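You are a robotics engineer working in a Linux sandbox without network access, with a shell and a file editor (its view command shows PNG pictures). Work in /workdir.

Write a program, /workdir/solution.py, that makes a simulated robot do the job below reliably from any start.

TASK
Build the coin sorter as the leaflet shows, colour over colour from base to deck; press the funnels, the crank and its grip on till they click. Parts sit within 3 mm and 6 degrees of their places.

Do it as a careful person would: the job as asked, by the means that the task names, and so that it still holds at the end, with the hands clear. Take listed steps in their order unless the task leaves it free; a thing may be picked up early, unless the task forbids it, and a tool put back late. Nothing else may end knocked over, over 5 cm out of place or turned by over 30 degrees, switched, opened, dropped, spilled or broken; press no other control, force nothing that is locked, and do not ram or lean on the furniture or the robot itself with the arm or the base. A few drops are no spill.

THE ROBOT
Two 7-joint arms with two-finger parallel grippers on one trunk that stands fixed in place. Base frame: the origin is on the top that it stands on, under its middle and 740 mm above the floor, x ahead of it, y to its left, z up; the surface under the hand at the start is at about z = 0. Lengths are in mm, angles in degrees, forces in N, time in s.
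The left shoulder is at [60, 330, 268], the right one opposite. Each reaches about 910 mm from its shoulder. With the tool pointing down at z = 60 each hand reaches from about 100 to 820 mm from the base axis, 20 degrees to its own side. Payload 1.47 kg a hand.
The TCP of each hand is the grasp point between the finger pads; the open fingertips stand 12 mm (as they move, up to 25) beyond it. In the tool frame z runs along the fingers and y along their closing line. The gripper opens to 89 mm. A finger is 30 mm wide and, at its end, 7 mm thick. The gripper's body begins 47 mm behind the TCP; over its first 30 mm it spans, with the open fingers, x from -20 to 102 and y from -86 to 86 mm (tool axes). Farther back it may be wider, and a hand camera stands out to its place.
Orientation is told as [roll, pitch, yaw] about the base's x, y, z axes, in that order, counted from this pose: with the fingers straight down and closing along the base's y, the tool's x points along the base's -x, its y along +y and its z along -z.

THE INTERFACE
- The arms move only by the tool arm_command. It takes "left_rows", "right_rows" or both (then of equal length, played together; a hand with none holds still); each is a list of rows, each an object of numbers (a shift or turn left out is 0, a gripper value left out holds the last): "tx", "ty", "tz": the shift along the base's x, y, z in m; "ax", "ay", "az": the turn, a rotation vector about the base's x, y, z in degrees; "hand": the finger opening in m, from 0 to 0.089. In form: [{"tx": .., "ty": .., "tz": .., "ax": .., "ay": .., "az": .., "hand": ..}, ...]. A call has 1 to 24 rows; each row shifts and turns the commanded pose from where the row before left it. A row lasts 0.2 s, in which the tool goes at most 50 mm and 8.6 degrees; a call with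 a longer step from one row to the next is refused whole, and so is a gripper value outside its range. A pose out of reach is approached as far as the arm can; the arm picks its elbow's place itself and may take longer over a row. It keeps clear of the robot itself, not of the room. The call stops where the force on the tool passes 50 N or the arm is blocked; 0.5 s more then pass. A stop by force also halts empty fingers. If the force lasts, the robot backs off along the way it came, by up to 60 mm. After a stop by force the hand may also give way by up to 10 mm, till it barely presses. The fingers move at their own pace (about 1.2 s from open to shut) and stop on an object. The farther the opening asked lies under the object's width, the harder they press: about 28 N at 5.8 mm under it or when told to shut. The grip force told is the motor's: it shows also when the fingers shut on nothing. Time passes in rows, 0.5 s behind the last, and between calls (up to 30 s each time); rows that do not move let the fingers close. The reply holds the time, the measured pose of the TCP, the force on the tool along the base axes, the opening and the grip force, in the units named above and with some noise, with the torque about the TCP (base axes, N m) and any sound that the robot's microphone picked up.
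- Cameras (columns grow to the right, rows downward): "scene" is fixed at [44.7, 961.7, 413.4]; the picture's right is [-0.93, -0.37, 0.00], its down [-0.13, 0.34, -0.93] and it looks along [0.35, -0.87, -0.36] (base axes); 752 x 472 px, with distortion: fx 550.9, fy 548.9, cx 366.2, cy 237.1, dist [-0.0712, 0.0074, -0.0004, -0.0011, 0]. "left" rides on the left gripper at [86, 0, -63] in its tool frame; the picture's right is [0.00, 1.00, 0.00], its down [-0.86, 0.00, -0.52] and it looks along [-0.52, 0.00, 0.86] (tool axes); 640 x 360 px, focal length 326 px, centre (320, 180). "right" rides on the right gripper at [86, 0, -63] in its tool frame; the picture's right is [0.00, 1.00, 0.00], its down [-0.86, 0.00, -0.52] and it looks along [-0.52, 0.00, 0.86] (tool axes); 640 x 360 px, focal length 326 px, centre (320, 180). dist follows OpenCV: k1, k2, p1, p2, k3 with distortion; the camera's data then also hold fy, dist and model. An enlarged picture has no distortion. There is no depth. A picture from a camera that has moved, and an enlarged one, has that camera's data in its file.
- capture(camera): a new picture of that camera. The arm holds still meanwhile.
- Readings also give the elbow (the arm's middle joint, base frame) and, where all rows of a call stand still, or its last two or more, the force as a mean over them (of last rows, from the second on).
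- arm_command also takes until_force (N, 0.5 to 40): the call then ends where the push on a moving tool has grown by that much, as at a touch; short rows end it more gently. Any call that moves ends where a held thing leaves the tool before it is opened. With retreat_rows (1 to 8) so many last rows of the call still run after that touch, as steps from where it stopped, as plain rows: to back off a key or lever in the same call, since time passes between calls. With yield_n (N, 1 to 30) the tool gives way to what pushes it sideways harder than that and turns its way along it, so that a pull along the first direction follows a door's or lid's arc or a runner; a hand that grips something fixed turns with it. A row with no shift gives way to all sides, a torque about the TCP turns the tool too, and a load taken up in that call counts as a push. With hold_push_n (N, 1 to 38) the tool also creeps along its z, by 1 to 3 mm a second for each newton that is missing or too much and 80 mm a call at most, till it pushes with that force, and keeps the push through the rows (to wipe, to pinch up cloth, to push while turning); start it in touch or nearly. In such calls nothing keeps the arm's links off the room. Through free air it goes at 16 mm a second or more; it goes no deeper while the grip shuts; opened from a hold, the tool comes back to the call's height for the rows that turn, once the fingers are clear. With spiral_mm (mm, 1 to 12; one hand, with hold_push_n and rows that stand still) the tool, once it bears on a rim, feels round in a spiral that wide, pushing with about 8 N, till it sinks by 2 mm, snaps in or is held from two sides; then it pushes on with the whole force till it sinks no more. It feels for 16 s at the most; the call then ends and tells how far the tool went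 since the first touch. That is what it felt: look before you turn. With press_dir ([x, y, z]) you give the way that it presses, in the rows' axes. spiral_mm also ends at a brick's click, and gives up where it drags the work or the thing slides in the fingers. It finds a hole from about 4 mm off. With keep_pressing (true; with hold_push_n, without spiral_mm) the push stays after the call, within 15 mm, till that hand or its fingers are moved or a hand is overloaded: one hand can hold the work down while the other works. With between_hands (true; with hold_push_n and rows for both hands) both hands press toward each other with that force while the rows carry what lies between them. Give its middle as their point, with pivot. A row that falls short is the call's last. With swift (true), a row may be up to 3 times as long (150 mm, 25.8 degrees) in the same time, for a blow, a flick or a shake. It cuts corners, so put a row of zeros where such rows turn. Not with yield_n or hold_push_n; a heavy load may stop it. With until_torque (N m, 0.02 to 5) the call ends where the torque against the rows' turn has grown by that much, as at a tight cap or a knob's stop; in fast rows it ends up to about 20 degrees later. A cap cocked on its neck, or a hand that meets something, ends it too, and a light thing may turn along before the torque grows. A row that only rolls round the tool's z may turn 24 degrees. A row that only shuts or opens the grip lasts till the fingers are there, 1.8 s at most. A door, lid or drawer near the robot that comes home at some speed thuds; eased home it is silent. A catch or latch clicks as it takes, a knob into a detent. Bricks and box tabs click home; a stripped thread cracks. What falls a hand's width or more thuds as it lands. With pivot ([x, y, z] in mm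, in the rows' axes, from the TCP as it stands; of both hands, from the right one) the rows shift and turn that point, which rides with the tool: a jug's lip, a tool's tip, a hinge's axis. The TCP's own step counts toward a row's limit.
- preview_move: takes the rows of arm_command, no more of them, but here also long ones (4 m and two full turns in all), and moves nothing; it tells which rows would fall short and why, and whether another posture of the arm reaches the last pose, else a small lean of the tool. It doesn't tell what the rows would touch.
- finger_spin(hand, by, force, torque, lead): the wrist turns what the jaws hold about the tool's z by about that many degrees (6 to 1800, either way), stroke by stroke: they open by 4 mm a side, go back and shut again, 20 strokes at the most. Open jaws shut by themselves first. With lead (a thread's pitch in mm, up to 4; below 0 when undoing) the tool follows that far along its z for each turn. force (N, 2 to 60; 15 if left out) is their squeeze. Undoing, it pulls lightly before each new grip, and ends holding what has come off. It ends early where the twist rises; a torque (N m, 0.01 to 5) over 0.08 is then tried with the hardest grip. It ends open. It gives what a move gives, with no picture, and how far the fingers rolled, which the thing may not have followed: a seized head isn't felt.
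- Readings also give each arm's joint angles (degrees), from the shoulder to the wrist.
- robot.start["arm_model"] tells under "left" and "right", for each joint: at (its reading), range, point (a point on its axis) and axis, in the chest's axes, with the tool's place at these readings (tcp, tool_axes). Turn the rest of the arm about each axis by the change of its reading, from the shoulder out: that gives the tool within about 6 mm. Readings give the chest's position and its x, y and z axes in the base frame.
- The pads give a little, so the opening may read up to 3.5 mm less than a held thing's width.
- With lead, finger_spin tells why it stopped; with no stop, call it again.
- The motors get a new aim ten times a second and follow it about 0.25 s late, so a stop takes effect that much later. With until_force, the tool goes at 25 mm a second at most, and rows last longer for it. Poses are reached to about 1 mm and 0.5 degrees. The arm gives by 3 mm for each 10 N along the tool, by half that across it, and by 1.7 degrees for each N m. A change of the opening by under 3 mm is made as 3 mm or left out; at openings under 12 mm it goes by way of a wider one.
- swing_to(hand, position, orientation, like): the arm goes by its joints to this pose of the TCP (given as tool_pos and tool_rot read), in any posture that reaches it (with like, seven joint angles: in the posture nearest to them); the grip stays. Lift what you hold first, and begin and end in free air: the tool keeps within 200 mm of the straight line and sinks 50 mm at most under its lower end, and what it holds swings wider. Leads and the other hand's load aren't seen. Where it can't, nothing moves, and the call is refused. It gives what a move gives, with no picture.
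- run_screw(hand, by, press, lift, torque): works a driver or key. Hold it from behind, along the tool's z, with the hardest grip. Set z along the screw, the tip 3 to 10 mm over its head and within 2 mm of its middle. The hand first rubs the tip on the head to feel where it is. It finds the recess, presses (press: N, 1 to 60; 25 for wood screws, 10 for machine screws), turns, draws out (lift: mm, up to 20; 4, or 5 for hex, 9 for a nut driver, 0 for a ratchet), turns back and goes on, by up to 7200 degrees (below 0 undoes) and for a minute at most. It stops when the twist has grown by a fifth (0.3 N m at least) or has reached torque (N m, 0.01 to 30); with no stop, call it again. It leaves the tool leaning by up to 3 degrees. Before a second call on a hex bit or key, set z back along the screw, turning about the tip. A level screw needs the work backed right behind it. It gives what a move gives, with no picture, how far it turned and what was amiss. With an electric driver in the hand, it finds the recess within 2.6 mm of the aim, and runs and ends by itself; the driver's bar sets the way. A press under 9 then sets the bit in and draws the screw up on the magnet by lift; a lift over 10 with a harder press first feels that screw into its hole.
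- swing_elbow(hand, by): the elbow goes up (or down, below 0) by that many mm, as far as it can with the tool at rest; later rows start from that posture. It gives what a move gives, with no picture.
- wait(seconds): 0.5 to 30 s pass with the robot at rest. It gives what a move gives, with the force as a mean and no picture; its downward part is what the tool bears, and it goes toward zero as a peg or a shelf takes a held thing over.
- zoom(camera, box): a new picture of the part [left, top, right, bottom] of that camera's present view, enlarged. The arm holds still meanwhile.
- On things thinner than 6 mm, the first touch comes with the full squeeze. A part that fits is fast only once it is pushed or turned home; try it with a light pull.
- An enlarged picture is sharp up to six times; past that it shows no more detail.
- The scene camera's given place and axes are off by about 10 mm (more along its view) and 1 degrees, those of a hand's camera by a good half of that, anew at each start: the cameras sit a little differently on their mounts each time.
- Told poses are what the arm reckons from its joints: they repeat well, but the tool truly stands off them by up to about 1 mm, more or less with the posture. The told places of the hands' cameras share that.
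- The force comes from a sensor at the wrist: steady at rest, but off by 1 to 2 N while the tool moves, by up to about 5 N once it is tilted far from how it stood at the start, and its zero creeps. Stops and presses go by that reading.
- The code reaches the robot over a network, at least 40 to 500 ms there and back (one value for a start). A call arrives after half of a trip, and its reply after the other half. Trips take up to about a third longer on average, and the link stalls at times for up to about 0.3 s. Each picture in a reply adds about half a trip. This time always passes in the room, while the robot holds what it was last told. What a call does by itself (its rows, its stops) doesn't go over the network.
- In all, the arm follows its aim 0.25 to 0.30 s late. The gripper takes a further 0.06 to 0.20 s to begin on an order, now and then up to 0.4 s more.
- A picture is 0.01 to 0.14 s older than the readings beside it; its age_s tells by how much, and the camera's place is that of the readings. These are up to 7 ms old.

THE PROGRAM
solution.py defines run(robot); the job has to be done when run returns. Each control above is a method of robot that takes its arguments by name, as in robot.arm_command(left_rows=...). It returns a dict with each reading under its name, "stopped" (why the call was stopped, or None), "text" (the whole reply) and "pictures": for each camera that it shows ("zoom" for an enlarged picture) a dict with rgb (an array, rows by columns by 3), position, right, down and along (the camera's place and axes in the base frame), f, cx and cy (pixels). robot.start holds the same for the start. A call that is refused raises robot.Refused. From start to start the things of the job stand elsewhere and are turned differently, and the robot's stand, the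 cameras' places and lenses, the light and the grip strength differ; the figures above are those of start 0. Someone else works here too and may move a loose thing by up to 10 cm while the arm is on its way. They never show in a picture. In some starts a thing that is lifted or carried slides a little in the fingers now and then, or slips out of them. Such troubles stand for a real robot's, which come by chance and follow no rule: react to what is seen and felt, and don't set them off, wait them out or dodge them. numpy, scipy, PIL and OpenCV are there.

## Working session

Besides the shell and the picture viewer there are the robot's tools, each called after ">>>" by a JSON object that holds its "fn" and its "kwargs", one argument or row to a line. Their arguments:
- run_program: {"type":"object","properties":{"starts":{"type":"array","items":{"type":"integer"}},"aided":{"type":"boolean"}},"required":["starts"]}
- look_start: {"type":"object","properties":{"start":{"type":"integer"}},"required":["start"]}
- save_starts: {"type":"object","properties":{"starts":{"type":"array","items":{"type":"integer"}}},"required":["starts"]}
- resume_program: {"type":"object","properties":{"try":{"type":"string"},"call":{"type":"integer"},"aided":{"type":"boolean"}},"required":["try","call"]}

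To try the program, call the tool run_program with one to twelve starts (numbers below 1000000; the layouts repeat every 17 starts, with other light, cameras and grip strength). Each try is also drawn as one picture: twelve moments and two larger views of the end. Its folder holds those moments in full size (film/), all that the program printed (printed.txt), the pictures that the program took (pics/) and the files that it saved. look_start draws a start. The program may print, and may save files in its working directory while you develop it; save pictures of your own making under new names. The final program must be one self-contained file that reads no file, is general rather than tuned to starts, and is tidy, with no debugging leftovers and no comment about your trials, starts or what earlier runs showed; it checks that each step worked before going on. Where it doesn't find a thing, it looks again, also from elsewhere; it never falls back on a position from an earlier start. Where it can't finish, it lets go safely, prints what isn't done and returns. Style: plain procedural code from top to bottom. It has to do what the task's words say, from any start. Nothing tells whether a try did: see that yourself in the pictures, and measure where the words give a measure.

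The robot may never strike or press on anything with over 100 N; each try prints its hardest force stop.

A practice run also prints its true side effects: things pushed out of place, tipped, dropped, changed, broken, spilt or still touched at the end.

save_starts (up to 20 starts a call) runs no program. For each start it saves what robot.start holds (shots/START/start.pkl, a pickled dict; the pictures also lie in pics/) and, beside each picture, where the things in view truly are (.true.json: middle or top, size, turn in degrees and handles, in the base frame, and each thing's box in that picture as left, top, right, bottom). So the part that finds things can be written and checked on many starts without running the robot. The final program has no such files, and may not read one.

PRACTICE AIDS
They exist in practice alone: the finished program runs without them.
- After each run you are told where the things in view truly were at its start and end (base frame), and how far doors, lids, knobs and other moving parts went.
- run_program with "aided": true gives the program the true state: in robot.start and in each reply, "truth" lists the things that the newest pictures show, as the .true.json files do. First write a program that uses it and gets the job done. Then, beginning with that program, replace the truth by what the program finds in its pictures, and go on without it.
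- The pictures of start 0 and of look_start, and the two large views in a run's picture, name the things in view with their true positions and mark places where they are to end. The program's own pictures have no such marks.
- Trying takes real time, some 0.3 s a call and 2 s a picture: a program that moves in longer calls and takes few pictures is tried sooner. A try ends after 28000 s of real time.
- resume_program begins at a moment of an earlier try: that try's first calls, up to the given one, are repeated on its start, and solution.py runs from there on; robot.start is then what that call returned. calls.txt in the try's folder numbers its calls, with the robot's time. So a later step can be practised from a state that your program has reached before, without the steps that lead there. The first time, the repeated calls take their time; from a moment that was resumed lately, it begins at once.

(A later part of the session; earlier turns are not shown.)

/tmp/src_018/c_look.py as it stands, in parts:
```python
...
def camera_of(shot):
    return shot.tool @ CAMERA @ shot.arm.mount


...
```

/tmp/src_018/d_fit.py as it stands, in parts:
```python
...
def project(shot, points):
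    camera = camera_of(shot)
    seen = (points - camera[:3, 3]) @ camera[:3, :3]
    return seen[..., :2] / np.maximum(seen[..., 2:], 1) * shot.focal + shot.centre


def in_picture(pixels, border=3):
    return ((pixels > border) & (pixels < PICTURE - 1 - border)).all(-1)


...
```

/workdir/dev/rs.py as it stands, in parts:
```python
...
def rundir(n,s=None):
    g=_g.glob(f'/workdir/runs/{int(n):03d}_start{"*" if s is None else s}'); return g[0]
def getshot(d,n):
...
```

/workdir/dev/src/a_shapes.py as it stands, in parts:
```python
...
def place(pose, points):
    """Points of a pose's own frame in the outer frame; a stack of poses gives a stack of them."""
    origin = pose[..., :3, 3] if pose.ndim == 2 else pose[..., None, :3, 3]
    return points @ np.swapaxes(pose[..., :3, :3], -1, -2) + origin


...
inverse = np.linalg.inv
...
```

```bash
cd /workdir/dev; cat src/e_find.py; cat harness.py | cut -c1-220; cat t17.py | cut -c1-220
```

```text
# ---------------------------------------------------------------- finding things

BENCH = np.array([(-60.0, -450.0), (700.0, 660.0)])
# For each colour, the ramps of hue, saturation and brightness within which a pixel counts as it.
COLOURS = {
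    'red': ((-30, -12, 12, 19), (0.15, 0.3, 9, 10), (0.1, 0.2, 9, 10)),
    'orange': ((12, 19, 28.5, 32), (0.25, 0.42, 9, 10), (0.15, 0.3, 9, 10)),
    'yellow': ((35.5, 39.5, 56, 70), (0.25, 0.38, 9, 10), (0.2, 0.4, 9, 10)),
    'green': ((60, 90, 150, 165), (0.1, 0.22, 9, 10), (0.08, 0.16, 9, 10)),
    'blue': ((180, 200, 235, 255), (0.12, 0.25, 9, 10), (0.08, 0.16, 9, 10)),
    'wood': ((27, 30.5, 38, 42), (0.2, 0.3, 0.62, 0.75), (0.4, 0.6, 9, 10)),
    'cream': ((-99, -98, 998, 999), (-2, -1, 0.27, 0.38), (0.65, 1.0, 9, 10)),
    'dark': ((-99, -98, 998, 999), (-2, -1, 0.3, 0.55), (-2, -1, 0.6, 1.6)),
    'steel': ((-99, -98, 998, 999), (-2, -1, 0.45, 0.7), (-2, -1, 9, 10)),
}


def balance_white(arm, shots):
    """Set a camera's colour gains by the bench's wood, which fills most of the pictures."""
    spots = np.mgrid[100:550:10, -400:600:10, 0:1].reshape(3, -1).T
    pixels = np.vstack([sample(shot.rgb, project(shot, spots[unhidden(shot, spots, [])])) for shot in shots]) + 1.0
    tint = np.log(pixels / pixels[:, 1:2])
    warmth = tint[:, 0] - tint[:, 2]
    arm.gains = np.exp([0.19, 0, -0.33] - np.median(tint[warmth > np.median(warmth)], 0))


def colour_layer(shot, colour):
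    """How well each pixel fits a colour, from 0 to 1."""
    if 'hsv' not in shot.layers:
        balanced = cv2.GaussianBlur(shot.rgb, (0, 0), 1) * shot.arm.gains
        hsv = cv2.cvtColor(balanced.astype(np.float32), cv2.COLOR_RGB2HSV)
        shot.layers['hsv'] = (hsv[..., 0] + 60) % 360 - 60, hsv[..., 1], hsv[..., 2] / 140
    if colour not in shot.layers:
        fits = [np.interp(values, ramp, (0, 1, 1, 0)) for values, ramp in zip(shot.layers['hsv'], COLOURS[colour])]
        shot.layers[colour] = np.prod(fits, 0).astype(np.float32)
    return shot.layers[colour]


def edge_layers(shot, reach):
    """For each of eight directions, how clear (0 to 255) an edge runs that way within reach of each pixel."""
    if 'edges' not in shot.layers:
        dx, dy = (cv2.Sobel(tones(shot), cv2.CV_32F, *axis, scale=1 / 8) for axis in ((1, 0), (0, 1)))
        slopes = np.array([norm(dx * s - dy * c) for c, s in around(1, np.arange(8) * 22.5).tolist()])
        clear = np.clip((slopes - 1.5 * np.roll(slopes, 4, 0) - 0.02) / 0.09, 0, 1)
        shot.layers['edges'] = (clear * 255).astype(np.uint8)
    kernel = cv2.getStructuringElement(cv2.MORPH_ELLIPSE if reach < 8 else cv2.MORPH_RECT, (2 * reach + 1,) * 2)
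    return np.array([cv2.dilate(layer, kernel).ravel() for layer in shot.layers['edges']])


def open_view(shot, things):
    """1 at the pixels that neither the fingers nor the things cover."""
    mask = np.zeros(PICTURE[::-1], np.uint8)
    mask[2:-2, 2:-2] = 1
    for item in [shot.fingers, *things]:
        for solid in item.solids:
            corners = place(item.pose, surface([solid], 25.0))
            corners = corners[place(inverse(camera_of(shot)), corners)[:, 2] > 30]
            if len(corners) > 2:
                cv2.fillConvexPoly(mask, cv2.convexHull(project(shot, corners).astype(np.int32)), 0)
    return mask


def pixel_numbers(shot, points, shifts):
    """The number of the pixel under each point, for each shift of them all; those outside fall on the border."""
    camera = camera_of(shot)
    seen = ((points - camera[:3, 3]) @ camera[:3, :3]).T.astype(np.float32)
    seen = seen[:, None] + (shifts @ camera[:3, :3]).T.astype(np.float32)[..., None]
    scale = np.float32(shot.focal) / np.maximum(seen[2], 1)
    column, row = (np.clip(seen[k] * scale + np.float32(shot.centre[k] + 0.5), 0, PICTURE[k] - 1) for k in (0, 1))
    return row.astype(np.int32) * PICTURE[0] + column.astype(np.int32)


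def pixel_size(shot, pose):
    """About how many mm a pixel covers at the height of a pose."""
    return (camera_of(shot)[2, 3] - pose[2, 3]) / shot.focal


def resting_poses(item, rests):
    """The poses in which a thing may lie on the bench, with its middle over the origin."""
    poses = []
    for rest in rests:
        period = item.period if abs(rest[2, 2]) > 0.999 else 180 if item.two_ended else 360
        yaws = np.arange(0, period or 1, 10 if item.period else 15)
        poses += [grounded(item, pose) for pose in turn(2, yaws) @ rest]
    return poses


def search_view(item, pose, shot, things, grain):
    """What a search for the thing needs of a picture: its open pixels, its edges, and the pixels worth trying."""
    pixel = pixel_size(shot, pose)
    mask = open_view(shot, things)
    colour, points = next(iter(item.paint.items()))
    span = int(norm(item.middle - points).mean() / pixel) + 1
    coloured = cv2.blur(colour_layer(shot, colour) * mask, (2 * span + 1,) * 2) > 0.02
    crossed = edge_layers(shot, span)
    likely = (coloured & (mask > 0)).ravel() & (np.minimum(crossed[:4], crossed[4:]).max(0) > 128)
    edges = sum(edge_layers(shot, max(1, round(reach * grain / pixel))) // 2 for reach in (0.8, 1.6))
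    return Record(shot=shot, mask=mask.ravel(), likely=likely, edges=edges)


def guesses(item, shots, things, area, rests, heights):
    """Poses within an area in which the thing's contours and colours roughly fit the pictures, the best first."""
    level = shift(z=min(heights))
    grain = max(norm(item.high - item.low) / 64, min(pixel_size(shot, level) for shot in shots))
    steps = np.arange(-23, 24, 2) * grain
    grid = np.stack(np.meshgrid(steps, steps, heights), -1).reshape(-1, 3)
    floors = ('base', 'deck', 'hopper ring', 'star wheel') if max(heights) > 15 else ()
    screens = [other for other in things if other.name not in floors]
    views = [search_view(item, level, shot, screens, grain) for shot in shots]
    poses, found = resting_poses(item, rests), []
    centre = np.array([[0, 0, min(place(poses[0], item.middle)[2], 60)]])
    for x, y in np.mgrid[tuple(slice(low + 24 * grain, high + 24 * grain, 48 * grain)
                               for low, high in area.T)].reshape(2, -1).T:
        shifts = grid + (x, y, 0)
        shifts = shifts[(shifts[:, :2] < area[1]).all(1) & (distance(things, shifts + 6 * UP, 5.0) > 0)]
        pixels = [pixel_numbers(view.shot, centre, shifts)[:, 0] for view in views]
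        seeing = [view for view, numbers in zip(views, pixels) if view.mask[numbers].any()]
        shifts = shifts[np.any([view.likely[numbers] for view, numbers in zip(views, pixels)], 0)]
        for pose in poses if len(shifts) else ():
            found += best_shifts(item, pose, seeing, shifts)
    return sorted((guess for guess in found if guess[0] > 0.1), key=first, reverse=True)


def best_shifts(item, pose, views, shifts):
    """The score and the shifted pose for the best of the shifts at each height."""
    painted, counted = np.zeros((2, len(item.paint), len(shifts)))
    for view in views:
        for k, (colour, points) in enumerate(item.paint.items()):
            pixels = pixel_numbers(view.shot, place(pose, points), shifts)
            painted[k] += (colour_layer(view.shot, colour).ravel()[pixels] * view.mask[pixels]).sum(1)
            counted[k] += view.mask[pixels].sum(1)
    painted = (painted / (counted + 2)).mean(0)
    likely = painted > max(0.25, 0.6 * painted.max())
    if not likely.any():
        return []
    shifts, lined, counted = shifts[likely], 0, 0
    there = shift(*shifts.mean(0)) @ pose
    for view in views:
        eye = place(inverse(there), camera_of(view.shot)[:3, 3])
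        points, directions = contours(item, eye)
        chosen = np.arange(0, len(points), len(points) // 70 + 1)
        chosen = chosen[in_plain_sight(eye, points[chosen], [posed(item, np.eye(4))])]
        points, directions = points[chosen], directions[chosen]
        along = picture_lines(view.shot, there, points, directions)[1]
        way = np.round(np.arctan2(along[:, 1], along[:, 0]) * 8 / np.pi).astype(int) % 8
        pixels = pixel_numbers(view.shot, place(pose, points), shifts)
        lined += (view.edges[way, pixels] * view.mask[pixels]).mean(1) / 255
        counted += view.mask[pixels].mean(1)
    scores = lined / (counted + 0.4) * np.sqrt(painted[likely])
    best = [np.argmax(scores * (shifts[:, 2] == height)) for height in np.unique(shifts[:, 2])]
    return [(scores[k], shift(*shifts[k]) @ pose) for k in best]


def paint_match(item, pose, shots, things=()):
    """How well the colours in the pictures fit the thing in this pose, from 0 to 1."""
    matches = []
    for colour, points in item.paint.items():
        points = place(pose, points)
        values = [sample(colour_layer(shot, colour), project(shot, points))[unhidden(shot, points, things)]
                  for shot in shots]
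        matches.append(np.concatenate(values))
    return np.mean([values.mean() for values in matches if len(values)] or [0])


def shown_part(item, pose, shots, things):
    """The largest part of the thing that one of the pictures shows, from 0 to 1."""
    return max(unhidden(shot, place(pose, item.skin[::len(item.skin) // 60 + 1]), things).mean() for shot in shots)


def end_evidence(item, pose, shots, things):
    """How many more points are found than missed of the circles that tell the ends of a tube or the grip apart."""
    ends = [(64, item.high[0] - 3.1, 1)] if item.kind == 'tube' else [(0, 4.5, -1), (29.2, 6.9, 1)]
    out, total = np.c_[around(1, range(0, 360, 15)), np.zeros(24)], 0
    for shot in shots:
        sight = place(inverse(pose), camera_of(shot)[:3, 3])
        for height, radius, facing in ends:
            if facing * unit(sight - height * UP)[2] > 0.2:
                points = radius * out + height * UP
                offsets = edges_near(shot, *picture_lines(shot, pose, points, np.cross(UP, out)),
                                     np.clip(0.7 * shot.focal / norm(sight), 1, 4))
                total += np.where(np.isfinite(offsets), 1, -1)[unhidden(shot, place(pose, points), things)].sum()
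    return total


def other_way_round(item, pose, shots, things=()):
    """The fit of a tube or the grip with its ends swapped, if the pictures speak for that; else None."""
    if item.kind in ('tube', 'grip'):
        other, share = fit(item, pose @ end_over_end(item), shots, [3, 3, 2, 0.05, 0.05, 3], things)
        if end_evidence(item, other, shots, things) > end_evidence(item, pose, shots, things) + 10:
            return other, share
    return None


def settle(item, pose, shots, things, doubt, trust=0.25):
    """Fit a thing that lies about, at most about doubt off the pose. Gives (quality, pose).

    It keeps its lean unless it fits clearly better with another. Where its colours do not match, the quality
    falls to the part trust of it.
    """
    pixels = doubt / min(pixel_size(shot, pose) for shot in shots)
    if pixels > 4:
        pose = fit(item, pose, shots, [2 * doubt, 2 * doubt, 3, 0.05, 0.05, 8], things,
                   widths=np.linspace(min(1.5 * pixels, 20), 6, 3))[0]
    kept, kept_share = fit(item, pose, shots, [6, 6, 4, 0.05, 0.05, 10], things)
    if kept_share > 0.3:
        kept, kept_share = other_way_round(item, kept, shots, things) or (kept, kept_share)
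    tilted, tilted_share = fit(item, kept, shots, [4, 4, 4, 10, 10, 5], things)
    better = tilted_share > kept_share + 0.08 and angle_between(tilted[:3, 2], kept[:3, 2]) < 9.5
    pose, share = (tilted, tilted_share) if better else (kept, kept_share)
    askew = 4 < angle_between(pose[:3, 2], UP) % 90 < 86
    coloured = np.interp(paint_match(item, pose, shots, things), (0, 0.6), (trust, 1))
    return share * coloured * (1 - 0.1 * askew), pose


def find(item, shots, things, area=BENCH, rests=None, heights=(0, TRAY_TOP), in_view=0.7):
    """The quality and the pose of the thing's best fit among those that lie free of the other things.

    A fit counts less where the pictures show less of the thing than the part in_view.
    """
    results, tried = [(0.0, None)], []
    grain = norm(item.high - item.low) / 64
    for score, pose in guesses(item, shots, things, area, item.rests if rests is None else rests, heights):
        middle = place(pose, item.middle)
        alike = [other for other in tried if norm(place(other, item.middle) - middle) < 20 * grain]
        alike = [other for other in alike if norm(other[2] - pose[2]) < 0.01]
        if len(alike) > 1 or any(np.abs(other - pose)[:3, :3].max() < 0.4 for other in alike):
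            continue
        if len(tried) == 16 or score < 0.6 * max(results, key=first)[0]:
            break
        tried.append(pose)
        quality, pose = settle(item, pose, shots, things, 2 * grain)
        skin = place(pose, item.skin)
        if (distance(things, np.r_[skin, skin + 6 * UP], 0.0).min() > -2.5
                and all(norm(place(pose, item.middle) - spot) > 15 for spot in item.ruled_out)):
            results.append((quality * min(1, shown_part(item, pose, shots, things) / in_view), pose))
    return max(results, key=first)
# ---- dev harness
import pickle, time, copy, sys, traceback
np.set_printoptions(precision=1, suppress=True, linewidth=250)
LOG = open('log.txt', 'w', buffering=1)
DEV = Record(job=None, t=0, n=0, calls=0, depth=0, text='')
def log(*a): print(f'{DEV.t:6.1f} #{DEV.calls:<4d}' + ' ' * DEV.depth, *a, file=LOG)
def brief(v):
    if isinstance(v, np.ndarray):
        if v.shape == (4, 4): return f'<{v[:3, 3]} z{(v[:3, 2] * 100).round().astype(int)} a{np.degrees(np.arctan2(v[1, 0], v[0, 0])):.1f}>'
        return str(v) if v.size < 10 else '[..]'
    if hasattr(v, 'name'): return v.name
    if hasattr(v, 'item') and hasattr(v, 'anchor'): return v.item.name
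    if hasattr(v, 'rgb'): return f'shot{v.n}'
    if hasattr(v, 'joints'): return f'plan {v.arm.name} c{v.cost:.0f} tool {brief(v.pose @ v.grasp)} q{v.joints.round()}'
    if isinstance(v, (float, np.floating)): return f'{v:.2f}'
    if isinstance(v, (tuple, list)): return '(' + ','.join(map(brief, v[:8])) + ')' if len(v) < 9 else '(..)'
    return '' if isinstance(v, Record) else str(v)
def wrap(name, args=(), start=False, after=None, quiet=False):
    f = globals()[name]
    def g(*a, **k):
        t = time.process_time(); head = name + ' ' + ' '.join(brief(a[i]) for i in args if i < len(a))
        if start: log('>', head)
        DEV.depth += 1
        try: r = f(*a, **k)
        except Setback as e:
            DEV.depth -= 1; log(head, '!!', e); raise
        DEV.depth -= 1; t = time.process_time() - t
        if quiet and r is None and DEV.depth > 1: return r
        if not start or r is not None or after: log(head, '=', brief(r), after(*a) if after else '', f'[{t:.0f}s]' if t > 2 else '')
        return r
    globals()[name] = g
_order = order
def order(job, control, **k):
    DEV.job = job; DEV.calls += 1
    try: r = _order(job, control, **k)
    except Setback as e:
        log('REFUSED', control, str(e.__context__)[:200], k.get('like') and np.array(k['like']).round()); raise
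    DEV.t = r.get('time_s', DEV.t)
    extra = [l for l in r['text'].split('\n') if l and not l.startswith(('left_', 'right_', 'chest', 'head pan', 'time_s', 'left j', 'right j'))]
    text = ' / '.join(extra).replace('the force on the tool changed by as much as was asked', 'touch').split('; the commanded')
    if extra and control not in ('capture', 'zoom'): log('   |', control, text[0][:200], r.get('heard', '') if len(text) > 1 else '')
    return r
_photograph = photograph
def photograph(job, arm, *a, **k):
    s = _photograph(job, arm, *a, **k); DEV.n += 1; s.n = DEV.n
    pickle.dump(dict(arm=arm.name, mount=arm.mount, gains=arm.gains, tool=s.tool, focal=s.focal, centre=s.centre, opening=opening_of(job, arm),
                     png=cv2.imencode('.png', s.rgb)[1], poses=[None if p.missing else p.pose for p in job.kit], room=[(t.name, t.pose) for t in job.room],
                     load=arm.load and job.kit.index(arm.load)), open(f'shot{s.n}.pkl', 'wb'))
    return s
_fit = fit
def fit(item, pose, shots, *a, **k):
    r = _fit(item, pose, shots, *a, **k); DEV.share = r[1]; DEV.fits = getattr(DEV, 'fits', 0) + 1
    return r
_bear = bear
def bear(job, arm, zero, push):
    log(f'  bear {push}: at', tool_of(job, arm)[:3, 3], 'aim', arm.aim[:3, 3], 'F', force_of(job, arm) - zero, 'w', opening_of(job, arm)); return _bear(job, arm, zero, push)
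_measure_load = measure_load
def measure_load(job, arm, shot):
    g = arm.grasp; DEV.fits = 0
    try: _measure_load(job, arm, shot)
    finally:
        DEV.share = fit(arm.load, arm.load.pose, [shot], [.01] * 6, widths=(2, 1.5))[1]
        m = arm.load.middle; d = arm.grasp @ inverse(g)
        log(f'measure_load shot{shot.n} d', place(arm.grasp, m) - place(g, m), Rotation.from_matrix(d[:3, :3]).as_rotvec(degrees=True), f'share {DEV.share:.2f} fits {DEV.fits} w', opening_of(job, arm))
_settle = settle
def settle(*a, **k):
    r = _settle(*a, **k); DEV.q = r[0]; return r
_note = note_pose
def note_pose(item, quality, pose):
    DEV.q = quality; return _note(item, quality, pose)
sh = lambda job, item, *a: f'{DEV.share:.2f} {brief(item.pose)}'
qu = lambda job, item, *a: f'q{DEV.q:.2f} {brief(item.pose)}'
_find = find
def find(item, shots, things, area=BENCH, *a, **k):
    t = time.process_time(); r = _find(item, shots, things, area, *a, **k)
    if np.ptp(area[:, 0]) > 40 and (item.kind != 'base' or len(shots) > 1): log('find', item.name, f'{shots[0].n}-{shots[-1].n}', brief(r), f'[{time.process_time() - t:.0f}s]')
    return r
wrap('calibrate', (1,), after=lambda job, arm, base: f'{DEV.share:.2f} {brief(base.pose)} mount {arm.mount[:3, 3]}')
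wrap('inspect', (1,), after=lambda job, item: f'shot{DEV.n} ' + qu(job, item)); wrap('locate', (1,), True); wrap('plan_transfer', (1,), quiet=True); wrap('follow', (1, 2), after=qu)
wrap('measure_anchor', (1,), after=sh); wrap('push_home', (2,), after=lambda job, arm, *a: brief(tool_of(job, arm)) + job.sounds.strip())
wrap('sits_right', (1, 2), after=lambda job, step, s: f'q{DEV.q:.2f} off {(inverse(goal_of(step)) @ step.item.pose)[:3, 3]} {brief(pose_error(step.item, step.item.pose, goal_of(step)))}')
wrap('do_step', (1,), True); wrap('withdraw', (1,), True); wrap('carry', (1,), after=lambda job, arm, *a: f'{joints_of(job, arm).round()}')
for name in ('set_aside', 'press', 'put_back', 'look_over_base', 'set_crank', 'turn_crank'): wrap(name, (1,), True)
wrap('fell_into_place', (1,), True); wrap('locate_anchor', (2,), True); wrap('spare_places', (1,)); wrap('check_loose_parts', (), after=lambda job, s: [i.name for i in job.kit if i.missing])
_run = run
def run(robot):
    t = time.time()
    try: _run(robot)
    except Exception:
        log(traceback.format_exc()); print('CRASH', traceback.format_exc()[-300:])
    log('end; cpu', round(time.process_time()), 'wall', round(time.time() - t))
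from rs import *
def show(p): return p and (round(p.cost),p.arm.name,(p.pose@p.grasp)[:3,2].round(1),p.width,'cam',place(p.grasp,CAMERA[:3,3]).round())
def trial(job,it,depth=0):
    step=next(s for s in job.steps if s.item is it); t=time.time()
    p=plan_ahead(job,step,it.pose); print('  '*depth,it.name,middle_of(it).round(),it.pose[:3,2].round(1),'direct',show(p),f'{time.time()-t:.0f}s',flush=True)
    if p or depth>2: return bool(p)
    r=plan_aside(job,step)
    if r:
        p,goals=r
        w=best_way(job,p.arm,it,goals,p.grasp,[p.width+10],0); print('  '*depth,' aside',len(goals),show(p),f'{time.time()-t:.0f}s'); old=it.pose
        note_pose(it,1,w.pose); ok=trial(job,it,depth+1); it.pose=old; return ok
    print('  '*depth,' NO ASIDE',f'{time.time()-t:.0f}s')
def nm(job,n): return next(p for p in job.kit if p.name==n)
```

```bash
cd /workdir; grep -n "grip" runs/019_start209/log.txt | cut -c1-190 | head -14; ls runs/019_start209 | grep -v shot; tail -3 runs/019_start209/log.txt | cut -c1-200; ls runs/019_start209/shot*.pkl | wc -l; echo; for s in 205 213 210; do echo "== $s"; grep -n "funnel" runs/019_start$s/log.txt | grep -E "inspect|set_aside" | tail -4 | cut -c1-190; done; for s in 208 212 215 217 214; do echo "== $s"; grep -n "pillar" runs/019_start$s/log.txt | grep -E "inspect" | tail -4 | cut -c1-190; done
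```

```text
1:   0.0 #0    drops 209 ('pillar', 'deck', 'hopper ring', 'star wheel', 'crank', 'grip')
21: 109.5 #59   find grip 1-8 (0.67,<[507.2 243.9  20.5] z[40 92  0] a156.2>) [9s]
27: 196.2 #96   inspect grip = True shot30 q0.70 <[507.5 245.3  18.2] z[44 90  0] a-116.0> 
30: 196.2 #96   plan_transfer grip = plan left c87 tool <[519.7 270.4  39.3] z[-22 -45 -87] a64.0> q[-28.  22.  19. 102.  18.  75.  48.]  
311:1066.1 #627   check_loose_parts  = None ['deck', 'grip'] 
316:1074.8 #633  > fell_into_place grip
317:1074.8 #633  fell_into_place grip = False  
318:1074.8 #633  > locate grip
319:1084.2 #639   check_loose_parts  = None ['grip'] 
320:1084.2 #639   find grip 105-106 (0.32,<[509.9 184.4   6.9] z[-100    1    0] a-90.6>) [2s]
321:1084.2 #639   find grip 105-106 (0.33,<[280.1  38.7  31. ] z[-31  95   0] a-161.8>) [1s]
322:1084.2 #639   find grip 105-106 (0.43,<[501.3 326.2  32.9] z[  -2 -100    0] a-1.2>) [3s]
323:1100.5 #645   inspect grip = False shot108 q0.22 <[501.3 326.2  32.9] z[  -2 -100    0] a-91.2> [2s]
324:1100.5 #645   find grip 105-106 (0.32,<[509.9 184.4   6.9] z[-100    1    0] a-90.6>) [2s]
calls.txt
film
film.png
log.txt
pics
printed.txt
solution.py
1753.1 #961  do_step grip !! the grip cannot be reached
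1753.1 #961  > withdraw left
1758.7 #963  end; cpu 470 wall 2666
173

== 205
228: 909.3 #462   > set_aside red funnel
230: 909.3 #462   set_aside red funnel = False  [3s]
235: 914.0 #463   > set_aside red funnel
237: 914.0 #463   set_aside red funnel = False  [3s]
== 213
329:1056.4 #572   > set_aside blue funnel
331:1056.4 #572   set_aside blue funnel = False  [2s]
336:1060.1 #573   > set_aside blue funnel
338:1060.1 #573   set_aside blue funnel = False  [3s]
== 210
271: 950.3 #526   > set_aside green funnel
273: 950.3 #526   set_aside green funnel = False  [3s]
278: 955.0 #527   > set_aside green funnel
280: 955.0 #527   set_aside green funnel = False  [3s]
== 208
561:2788.4 #1228  inspect pillar = False shot294 q0.31 <[503.  510.5  30.9] z[   0 -100    0] a-90.1> [2s]
566:2866.4 #1260  inspect pillar = False shot304 q0.09 <[352.8 511.4  25.5] z[   0 -100    0] a89.9> [2s]
570:2897.7 #1266  inspect pillar = False shot306 q0.12 <[406.8 552.9  35.4] z[100   0   0] a180.0> 
574:2935.9 #1274  inspect pillar = True shot308 q0.60 <[ 568.2 -480.6    9. ] z[77 63  0] a39.3> 
== 212
508:2577.4 #1186  inspect pillar = False shot288 q0.22 <[188.6 285.    9. ] z[100   0   0] a-0.0> [2s]
520:2704.7 #1244   inspect pillar = False shot306 q0.18 <[243.6 565.4   9. ] z[100   0   0] a-179.7> [2s]
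524:2735.1 #1250   inspect pillar = False shot308 q0.36 <[183.4 280.5  14.1] z[100   2   0] a1.2> [2s]
532:2829.6 #1282   inspect pillar = True shot318 q0.44 <[414.5 569.5   9. ] z[100   1   0] a0.7> 
== 215
255: 899.6 #530   inspect pillar = False shot88 q0.22 <[430.3   7.2   9. ] z[  -1 -100    0] a-90.3> [2s]
259: 913.3 #536   inspect pillar = False shot90 q0.11 <[240.8 202.1  26.1] z[49 86  9] a-119.8> [3s]
264: 986.8 #570   inspect pillar = True shot100 q0.52 <[515.1 502.2   9. ] z[  -1 -100    0] a-90.3> 
325:1176.3 #677   inspect pillar = True shot116 q0.77 <[235.6 224.1  17.3] z[53 84  0] a57.7> 
== 217
381:1564.7 #812    inspect pillar = False shot143 q0.38 <[427.5  83.4   9. ] z[76 65  0] a40.8> 
385:1599.5 #818    inspect pillar = False shot145 q0.00 <[302.7 459.6  19.3] z[   0 -100    0] a-90.0> 
389:1631.2 #824    inspect pillar = False shot147 q0.18 <[155.7 284.6   0. ] z[  0   0 100] a-1.0> 
414:1740.2 #875    inspect pillar = True shot160 q0.47 <[304.4 532.8  25. ] z[   0 -100    0] a90.0> [2s]
== 214
567:2503.4 #1216  inspect pillar = False shot264 q0.20 <[343.3 561.   27. ] z[100   1   0] a0.3> 
571:2531.9 #1222  inspect pillar = False shot266 q0.25 <[244.7 564.7   9. ] z[100   1   0] a-179.3> 
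575:2562.2 #1230  inspect pillar = False shot268 q0.31 <[540.8  14.5  20.5] z[ 99   3 -12] a1.5> 
594:2690.7 #1290   inspect pillar = True shot286 q0.44 <[335.7 566.8   9. ] z[100   0   0] a0.3> 
```

View /workdir/runs/019_start209/film.png

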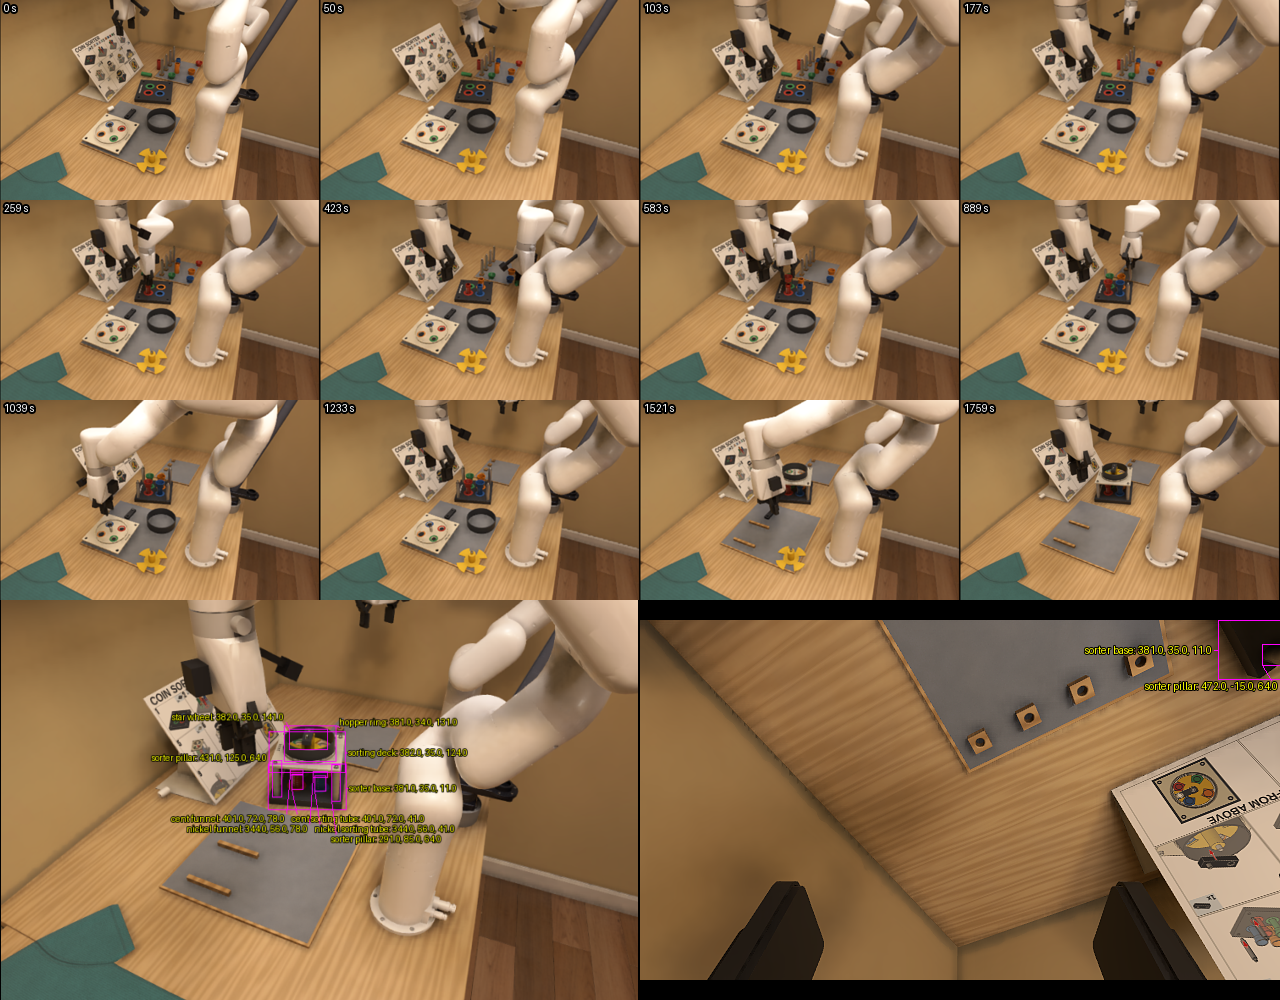

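```bash
cd /workdir; sed -n '296,345p' runs/019_start209/log.txt | cut -c1-170; grep -n "grip" runs/019_start209/log.txt | grep inspect | tail -3 | cut -c1-170
```

```text
1018.3 #598    measure_anchor base = True 0.85 <[381.3  34.3   0. ] z[  0   0 100] a105.9> 
1018.3 #598    sits_right pillar (shot95,shot96) = True q0.75 off [ 0.1 -0.4  0.5] (0.65,0.08) 
1018.3 #598    measure_anchor base = True 0.85 <[381.3  34.3   0. ] z[  0   0 100] a105.9> 
1018.3 #598    sits_right pillar (shot95,shot96) = False q0.86 off [-1.9  0.  -2. ] (2.76,0.04) 
1028.0 #604    measure_anchor base = True 0.86 <[381.6  34.4   0.2] z[  0   0 100] a105.9> 
1028.0 #604    sits_right pillar (shot97,shot98) = True q0.80 off [-0.1 -0.3  0.7] (0.76,0.01) 
1028.0 #604   plan_transfer deck = plan left c58 tool <[423.9 384.   54.2] z[   0    0 -100] a-0.4> q[ -9. -14.   1. 144.   0.  51.  -9.]  
1039.1 #610   follow deck shot99 = True q0.79 <[425.  383.9  21.1] z[  0   0 100] a-90.5> 
1044.2 #613   follow deck shot100 = True q0.69 <[424.9 383.8  20.8] z[  0   0 100] a-90.5> 
1054.5 #619   INJECTED DROP deck <[425.  383.8 148.9] z[  0   0 100] a-90.6>
1056.0 #620  do_step deck !! (test drop of the deck)
1056.0 #620  > withdraw left
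1057.1 #621  > fell_into_place deck
1057.1 #621  fell_into_place deck = False  
1057.1 #621  > locate deck
1066.1 #627   check_loose_parts  = None ['deck', 'grip'] 
1066.1 #627   find deck 101-102 (0.77,<[424.2 383.6  20. ] z[  0   0 100] a-90.6>) [0s]
1066.1 #627   find deck 101-102 (0.00,None) [0s]
1074.8 #633   inspect deck = True shot104 q0.75 <[424.2 383.3  20.2] z[  0   0 100] a-90.8> 
1074.8 #633  locate deck = True  [4s]
1074.8 #633  > fell_into_place grip
1074.8 #633  fell_into_place grip = False  
1074.8 #633  > locate grip
1084.2 #639   check_loose_parts  = None ['grip'] 
1084.2 #639   find grip 105-106 (0.32,<[509.9 184.4   6.9] z[-100    1    0] a-90.6>) [2s]
1084.2 #639   find grip 105-106 (0.33,<[280.1  38.7  31. ] z[-31  95   0] a-161.8>) [1s]
1084.2 #639   find grip 105-106 (0.43,<[501.3 326.2  32.9] z[  -2 -100    0] a-1.2>) [3s]
1100.5 #645   inspect grip = False shot108 q0.22 <[501.3 326.2  32.9] z[  -2 -100    0] a-91.2> [2s]
1100.5 #645   find grip 105-106 (0.32,<[509.9 184.4   6.9] z[-100    1    0] a-90.6>) [2s]
1100.5 #645   find grip 105-106 (0.33,<[280.1  38.7  31. ] z[-31  95   0] a-161.8>) [1s]
1100.5 #645   find grip 105-106 (0.40,<[406.2 423.5  41.5] z[-37 -93   0] a-21.9>) [4s]
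1117.3 #651   inspect grip = False shot110 q0.33 <[406.2 423.5  41.5] z[-37 -93   0] a68.1> [2s]
1117.3 #651   find grip 105-106 (0.32,<[509.9 184.4   6.9] z[-100    1    0] a-90.6>) [2s]
1117.3 #651   find grip 105-106 (0.33,<[280.1  38.7  31. ] z[-31  95   0] a-161.8>) [1s]
1117.3 #651   find grip 105-106 (0.37,<[453.4 336.6  43.4] z[35 94  0] a159.6>) [4s]
1133.5 #657   inspect grip = False shot112 q0.23 <[453.4 336.6  43.4] z[35 94  0] a69.6> [2s]
1173.8 #685   check_loose_parts  = None ['grip'] 
1173.8 #685   find grip 113-120 (0.33,<[218.6 653.7   6.1] z[-100   -2    0] a-89.1>) [9s]
1173.8 #685   find grip 113-120 (0.18,<[452.1  32.2  48.9] z[   0    0 -100] a-0.0>) [3s]
1173.8 #685   find grip 113-120 (0.34,<[349.2 400.3  26.5] z[  -1 -100    0] a-0.3>) [9s]
1207.7 #691   inspect grip = False shot122 q0.16 <[349.2 400.3  26.5] z[  -1 -100    0] a89.7> [3s]
1207.7 #691   find grip 113-120 (0.33,<[218.6 653.7   6.1] z[-100   -2    0] a-89.1>) [10s]
1207.7 #691   find grip 113-120 (0.18,<[452.1  32.2  48.9] z[   0    0 -100] a-0.0>) [3s]
1207.7 #691   find grip 113-120 (0.00,None) [8s]
1272.4 #717   check_loose_parts  = None ['grip'] 
1272.4 #717   find grip 123-130 (0.36,<[717.  233.8  12.8] z[-67 -74   0] a-41.9>) [13s]
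1272.4 #717   find grip 123-130 (0.20,<[447.   29.5  49.2] z[   0    0 -100] a-0.1>) [3s]
1272.4 #717   find grip 123-130 (0.41,<[465.2 345.4  26.7] z[-88  48   0] a-118.9>) [8s]
1307.7 #723   inspect grip = False shot132 q0.17 <[465.2 345.4  26.7] z[-88  48   0] a-28.9> [2s]
1307.7 #723   find grip 123-130 (0.36,<[717.  233.8  12.8] z[-67 -74   0] a-41.9>) [11s]
344:1307.7 #723   inspect grip = False shot132 q0.17 <[465.2 345.4  26.7] z[-88  48   0] a-28.9> [2s]
348:1339.5 #729   inspect grip = False shot134 q0.17 <[375.  418.5  35. ] z[ 80 -60   0] a142.9> [2s]
352:1373.2 #735   inspect grip = True shot136 q0.89 <[710.  212.4  10.9] z[11 99  0] a-96.6> 
```

```bash
cd /workdir/dev; cat mv.py | cut -c1-200; cat crop.py | cut -c1-200; OMP_NUM_THREADS=1 python - <<'E'
from rs import *
import os
for run,st in((19,209),(18,107)):
    d=rundir(run,st); P=np.array([[507.,245,18]]); out=[]
    for n in range(1,125):
        if not os.path.exists(f'{d}/shot{n}.pkl'): break
        s=getshot(d,n); px=project(s,P)
        if in_picture(px)[0] and place(inverse(camera_of(s)),P)[0,2]>0: out.append(n)
    print(run,st,out)
E
grep -n "deck" ../runs/018_start107/log.txt | head -12 | cut -c1-150
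```

```text
from rs import *
ims=[]; raw='-r' in sys.argv
for a in [x for x in sys.argv[1:] if x!='-r']:
    r,s,n=a.split(':'); sh=getshot(rundir(r,s),int(n)); K=[p for p in sh.kit if p.pose is not None]
    im=sh.rgb.copy() if raw else cv2.resize(draw(sh,K,things=K),None,fx=.5,fy=.5,interpolation=cv2.INTER_AREA)
    cv2.putText(im,a,(4,16),0,.5,(255,255,0),1); ims.append(im)
mont(ims,'/tmp/v.png',2)
from rs import *
ims=[]
for a in sys.argv[2:]:
    r,s,n=a.split(':'); sh=getshot(rundir(r,s),int(n)); it=named(sh,sys.argv[1]) if sh.D['load'] is None else sh.kit[sh.D['load']]
    P=project(sh,place(it.pose,it.skin)); c=P.mean(0); h=max(np.ptp(P,axis=0).max()*.75,20)
    M=np.array([[160/h,0,160-c[0]*160/h],[0,160/h,160-c[1]*160/h]]); im=cv2.warpAffine(sh.rgb,M,(320,320),flags=cv2.INTER_CUBIC)
    cv2.putText(im,a,(4,16),0,.5,(255,255,0),1); ims.append(im)
mont(ims,'/tmp/v.png',4)
19 209 [2, 4, 5, 29, 30, 36, 51, 52, 58, 67, 70, 89, 93, 94, 101, 102, 103, 104, 105, 106, 108, 112, 114, 117, 124]
18 107 [2, 4, 5, 29, 30, 36]
4: 114.5 #62   find deck 1-8 (0.77,<[423.5 384.4  19.5] z[  0   0 100] a-90.4>) [2s]
374:1392.7 #833  > do_step deck
393:1401.5 #839   plan_transfer deck = plan left c57 tool <[423.5 384.4  53.4] z[   0    0 -100] a-0.4> q[ -9. -14.   0. 144.   0.  51.  -9.]  
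394:1412.9 #844   follow deck shot129 = True q0.79 <[424.9 384.   20.4] z[  0   0 100] a-90.2> 
395:1418.0 #847   follow deck shot130 = True q0.68 <[425.1 384.   20.2] z[  0   0 100] a-90.2> 
403:1460.5 #876   sits_right deck (shot133,shot134) = True q0.76 off [ 0.5 -1.   0.4] (1.23,0.05) 
410:1494.3 #894   measure_anchor deck = True 0.65 <[381.7  35.  107.1] z[  0   0 100] a106.2> 
413:1508.5 #906   measure_anchor deck = True 0.77 <[381.6  35.1 107.2] z[  0   0 100] a106.3> 
421:1537.6 #924   measure_anchor deck = True 0.79 <[381.8  34.8 107.3] z[  0   0 100] a106.4> 
424:1553.5 #936   measure_anchor deck = True 0.88 <[381.6  34.8 107.2] z[  0   0 100] a106.4> 
```

```bash
cd /workdir/dev; OMP_NUM_THREADS=1 python mv.py 19:209:29 19:209:94 19:209:99 19:209:101 19:209:102 19:209:136 -r
```

```text
(no output)
```

View /tmp/v.png

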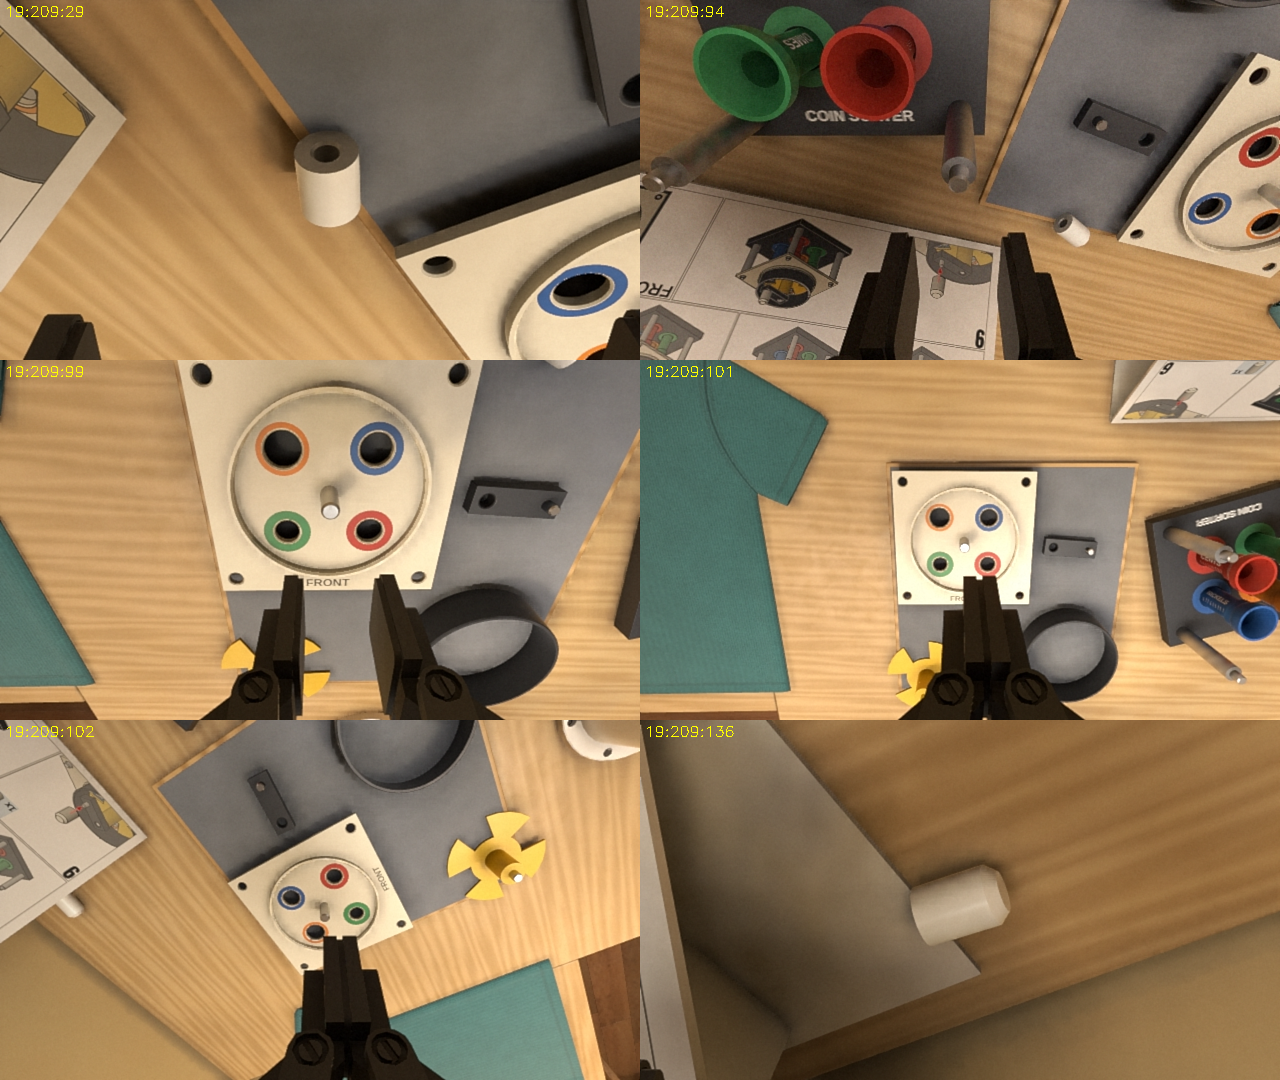

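```bash
cd /workdir; grep -n "red funnel" runs/019_start205/log.txt | grep -E "inspect|follow" | tail -2 | cut -c1-170; grep -n "blue funnel" runs/019_start213/log.txt | grep -E "inspect|follow" | tail -2 | cut -c1-170; grep -n "green funnel" runs/019_start210/log.txt | grep -E "inspect|follow" | tail -2 | cut -c1-170; sed -n '128,160p' runs/019_start207/log.txt | cut -c1-150; for s in 205 213 210; do ls runs/019_start$s/shot*.pkl | wc -l; done
```

```text
114: 573.7 #299   follow red funnel shot61 = True q0.91 <[ 171.8 -227.6    0.6] z[  0   0 100] a71.6> 
126: 616.0 #322   inspect red funnel = True shot65 q0.74 <[ 241.7 -208.4   34.8] z[   0    0 -100] a-8.0> [2s]
265: 947.7 #511   follow blue funnel shot88 = True q0.78 <[204.1 -88.8   1. ] z[  1   0 100] a-22.3> 
276: 988.4 #534   inspect blue funnel = True shot92 q0.68 <[202.5 -22.8  26. ] z[   0    0 -100] a0.1> [2s]
152: 635.4 #345   follow green funnel shot76 = True q0.70 <[258.4 -13.7   8.5] z[  0   0 100] a152.1> 
166: 684.7 #374   inspect green funnel = True shot82 q0.57 <[289.9 126.5  35.8] z[ 0 94 33] a-90.1> [3s]
 555.8 #318    INJECTED DROP red funnel <[246.8  52.5 135.5] z[ -1   0 100] a154.0>
 558.8 #320   carry right !! (test drop of the red funnel)
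 558.8 #320  do_step red funnel !! (test drop of the red funnel)
 558.8 #320  > withdraw right
 560.0 #321  > fell_into_place red funnel
 570.0 #327   measure_anchor base = True 0.82 <[223.4  87.4  -0.3] z[  0   0 100] a-11.0> 
 570.0 #327   sits_right red funnel (shot58,shot59) = False q0.14 off [-0.2 -0.2 -1.1] (1.11,0.01) 
 570.0 #327  fell_into_place red funnel = False  
 570.0 #327  > locate red funnel
 580.5 #333   check_loose_parts  = None ['red funnel'] 
 580.5 #333   find red funnel 60-61 (0.34,<[272.6 -31.2  16. ] z[ -2 -97  26] a-1.1>) [2s]
 580.5 #333   find red funnel 60-61 (0.33,<[287.9 -11.3  41.9] z[-18 -95  26] a-10.3>) [2s]
 580.5 #333   find red funnel 60-61 (0.30,<[331.9 386.3  40.1] z[78 49 39] a119.3>) [1s]
 594.4 #339   inspect red funnel = False shot63 q0.22 <[272.6 -31.2  16.6] z[ -2 -97  26] a88.9> [4s]
 594.4 #339   find red funnel 60-61 (0.19,<[281.4 -27.2  17.6] z[ 54 -80  26] a34.2>) [2s]
 594.4 #339   find red funnel 60-61 (0.33,<[287.9 -11.3  41.9] z[-18 -95  26] a-10.3>) [2s]
 594.4 #339   find red funnel 60-61 (0.30,<[331.9 386.3  40.1] z[78 49 39] a119.3>) [1s]
 643.0 #366   check_loose_parts  = None ['red funnel', 'orange funnel'] 
 643.0 #366   find red funnel 64-71 (0.18,<[247.2 -47.6  26.9] z[10 96 26] a173.9>) [6s]
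 643.0 #366   find red funnel 64-71 (0.26,<[240.7  43.5  22.3] z[  0   0 100] a2.4>) [4s]
 643.0 #366   find red funnel 64-71 (0.23,<[352.2 403.2  27. ] z[-26  -9  96] a-70.9>) [3s]
 697.2 #392   check_loose_parts  = None ['red funnel', 'orange funnel'] 
 697.2 #392   find red funnel 72-79 (0.23,<[264.6 -34.5  23.6] z[   0    0 -100] a2.5>) [4s]
 697.2 #392   find red funnel 72-79 (0.24,<[249.5  43.7  25.6] z[ 23 -15  96] a56.0>) [4s]
 697.2 #392   find red funnel 72-79 (0.21,<[351.2 403.1  26.6] z[  0   0 100] a2.1>) [3s]
 697.2 #392  locate red funnel = False  [52s]
 697.2 #392  > fell_into_place orange funnel
 697.2 #392  fell_into_place orange funnel = False  
 697.2 #392  > locate orange funnel
 721.6 #398   REFUSED swing_to it found no way there; nothing moved [ 35.  47. 103. 100. -44.  92. -69.]
 724.9 #401   check_loose_parts  = None ['red funnel', 'orange funnel'] 
 724.9 #401   find orange funnel 80-81 (0.73,<[  15.4 -196.4   -0.3] z[  0   0 100] a13.4>) [4s]
 724.9 #401   find orange funnel 80-81 (0.12,<[246.  -34.3  37. ] z[-52  81  26] a-147.4>) [1s]
83
95
99
```

```bash
cd /workdir/dev; OMP_NUM_THREADS=1 python mv.py 19:205:64 19:213:91 19:210:81 19:210:82 19:207:62 19:207:63
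```

```text
(no output)
```

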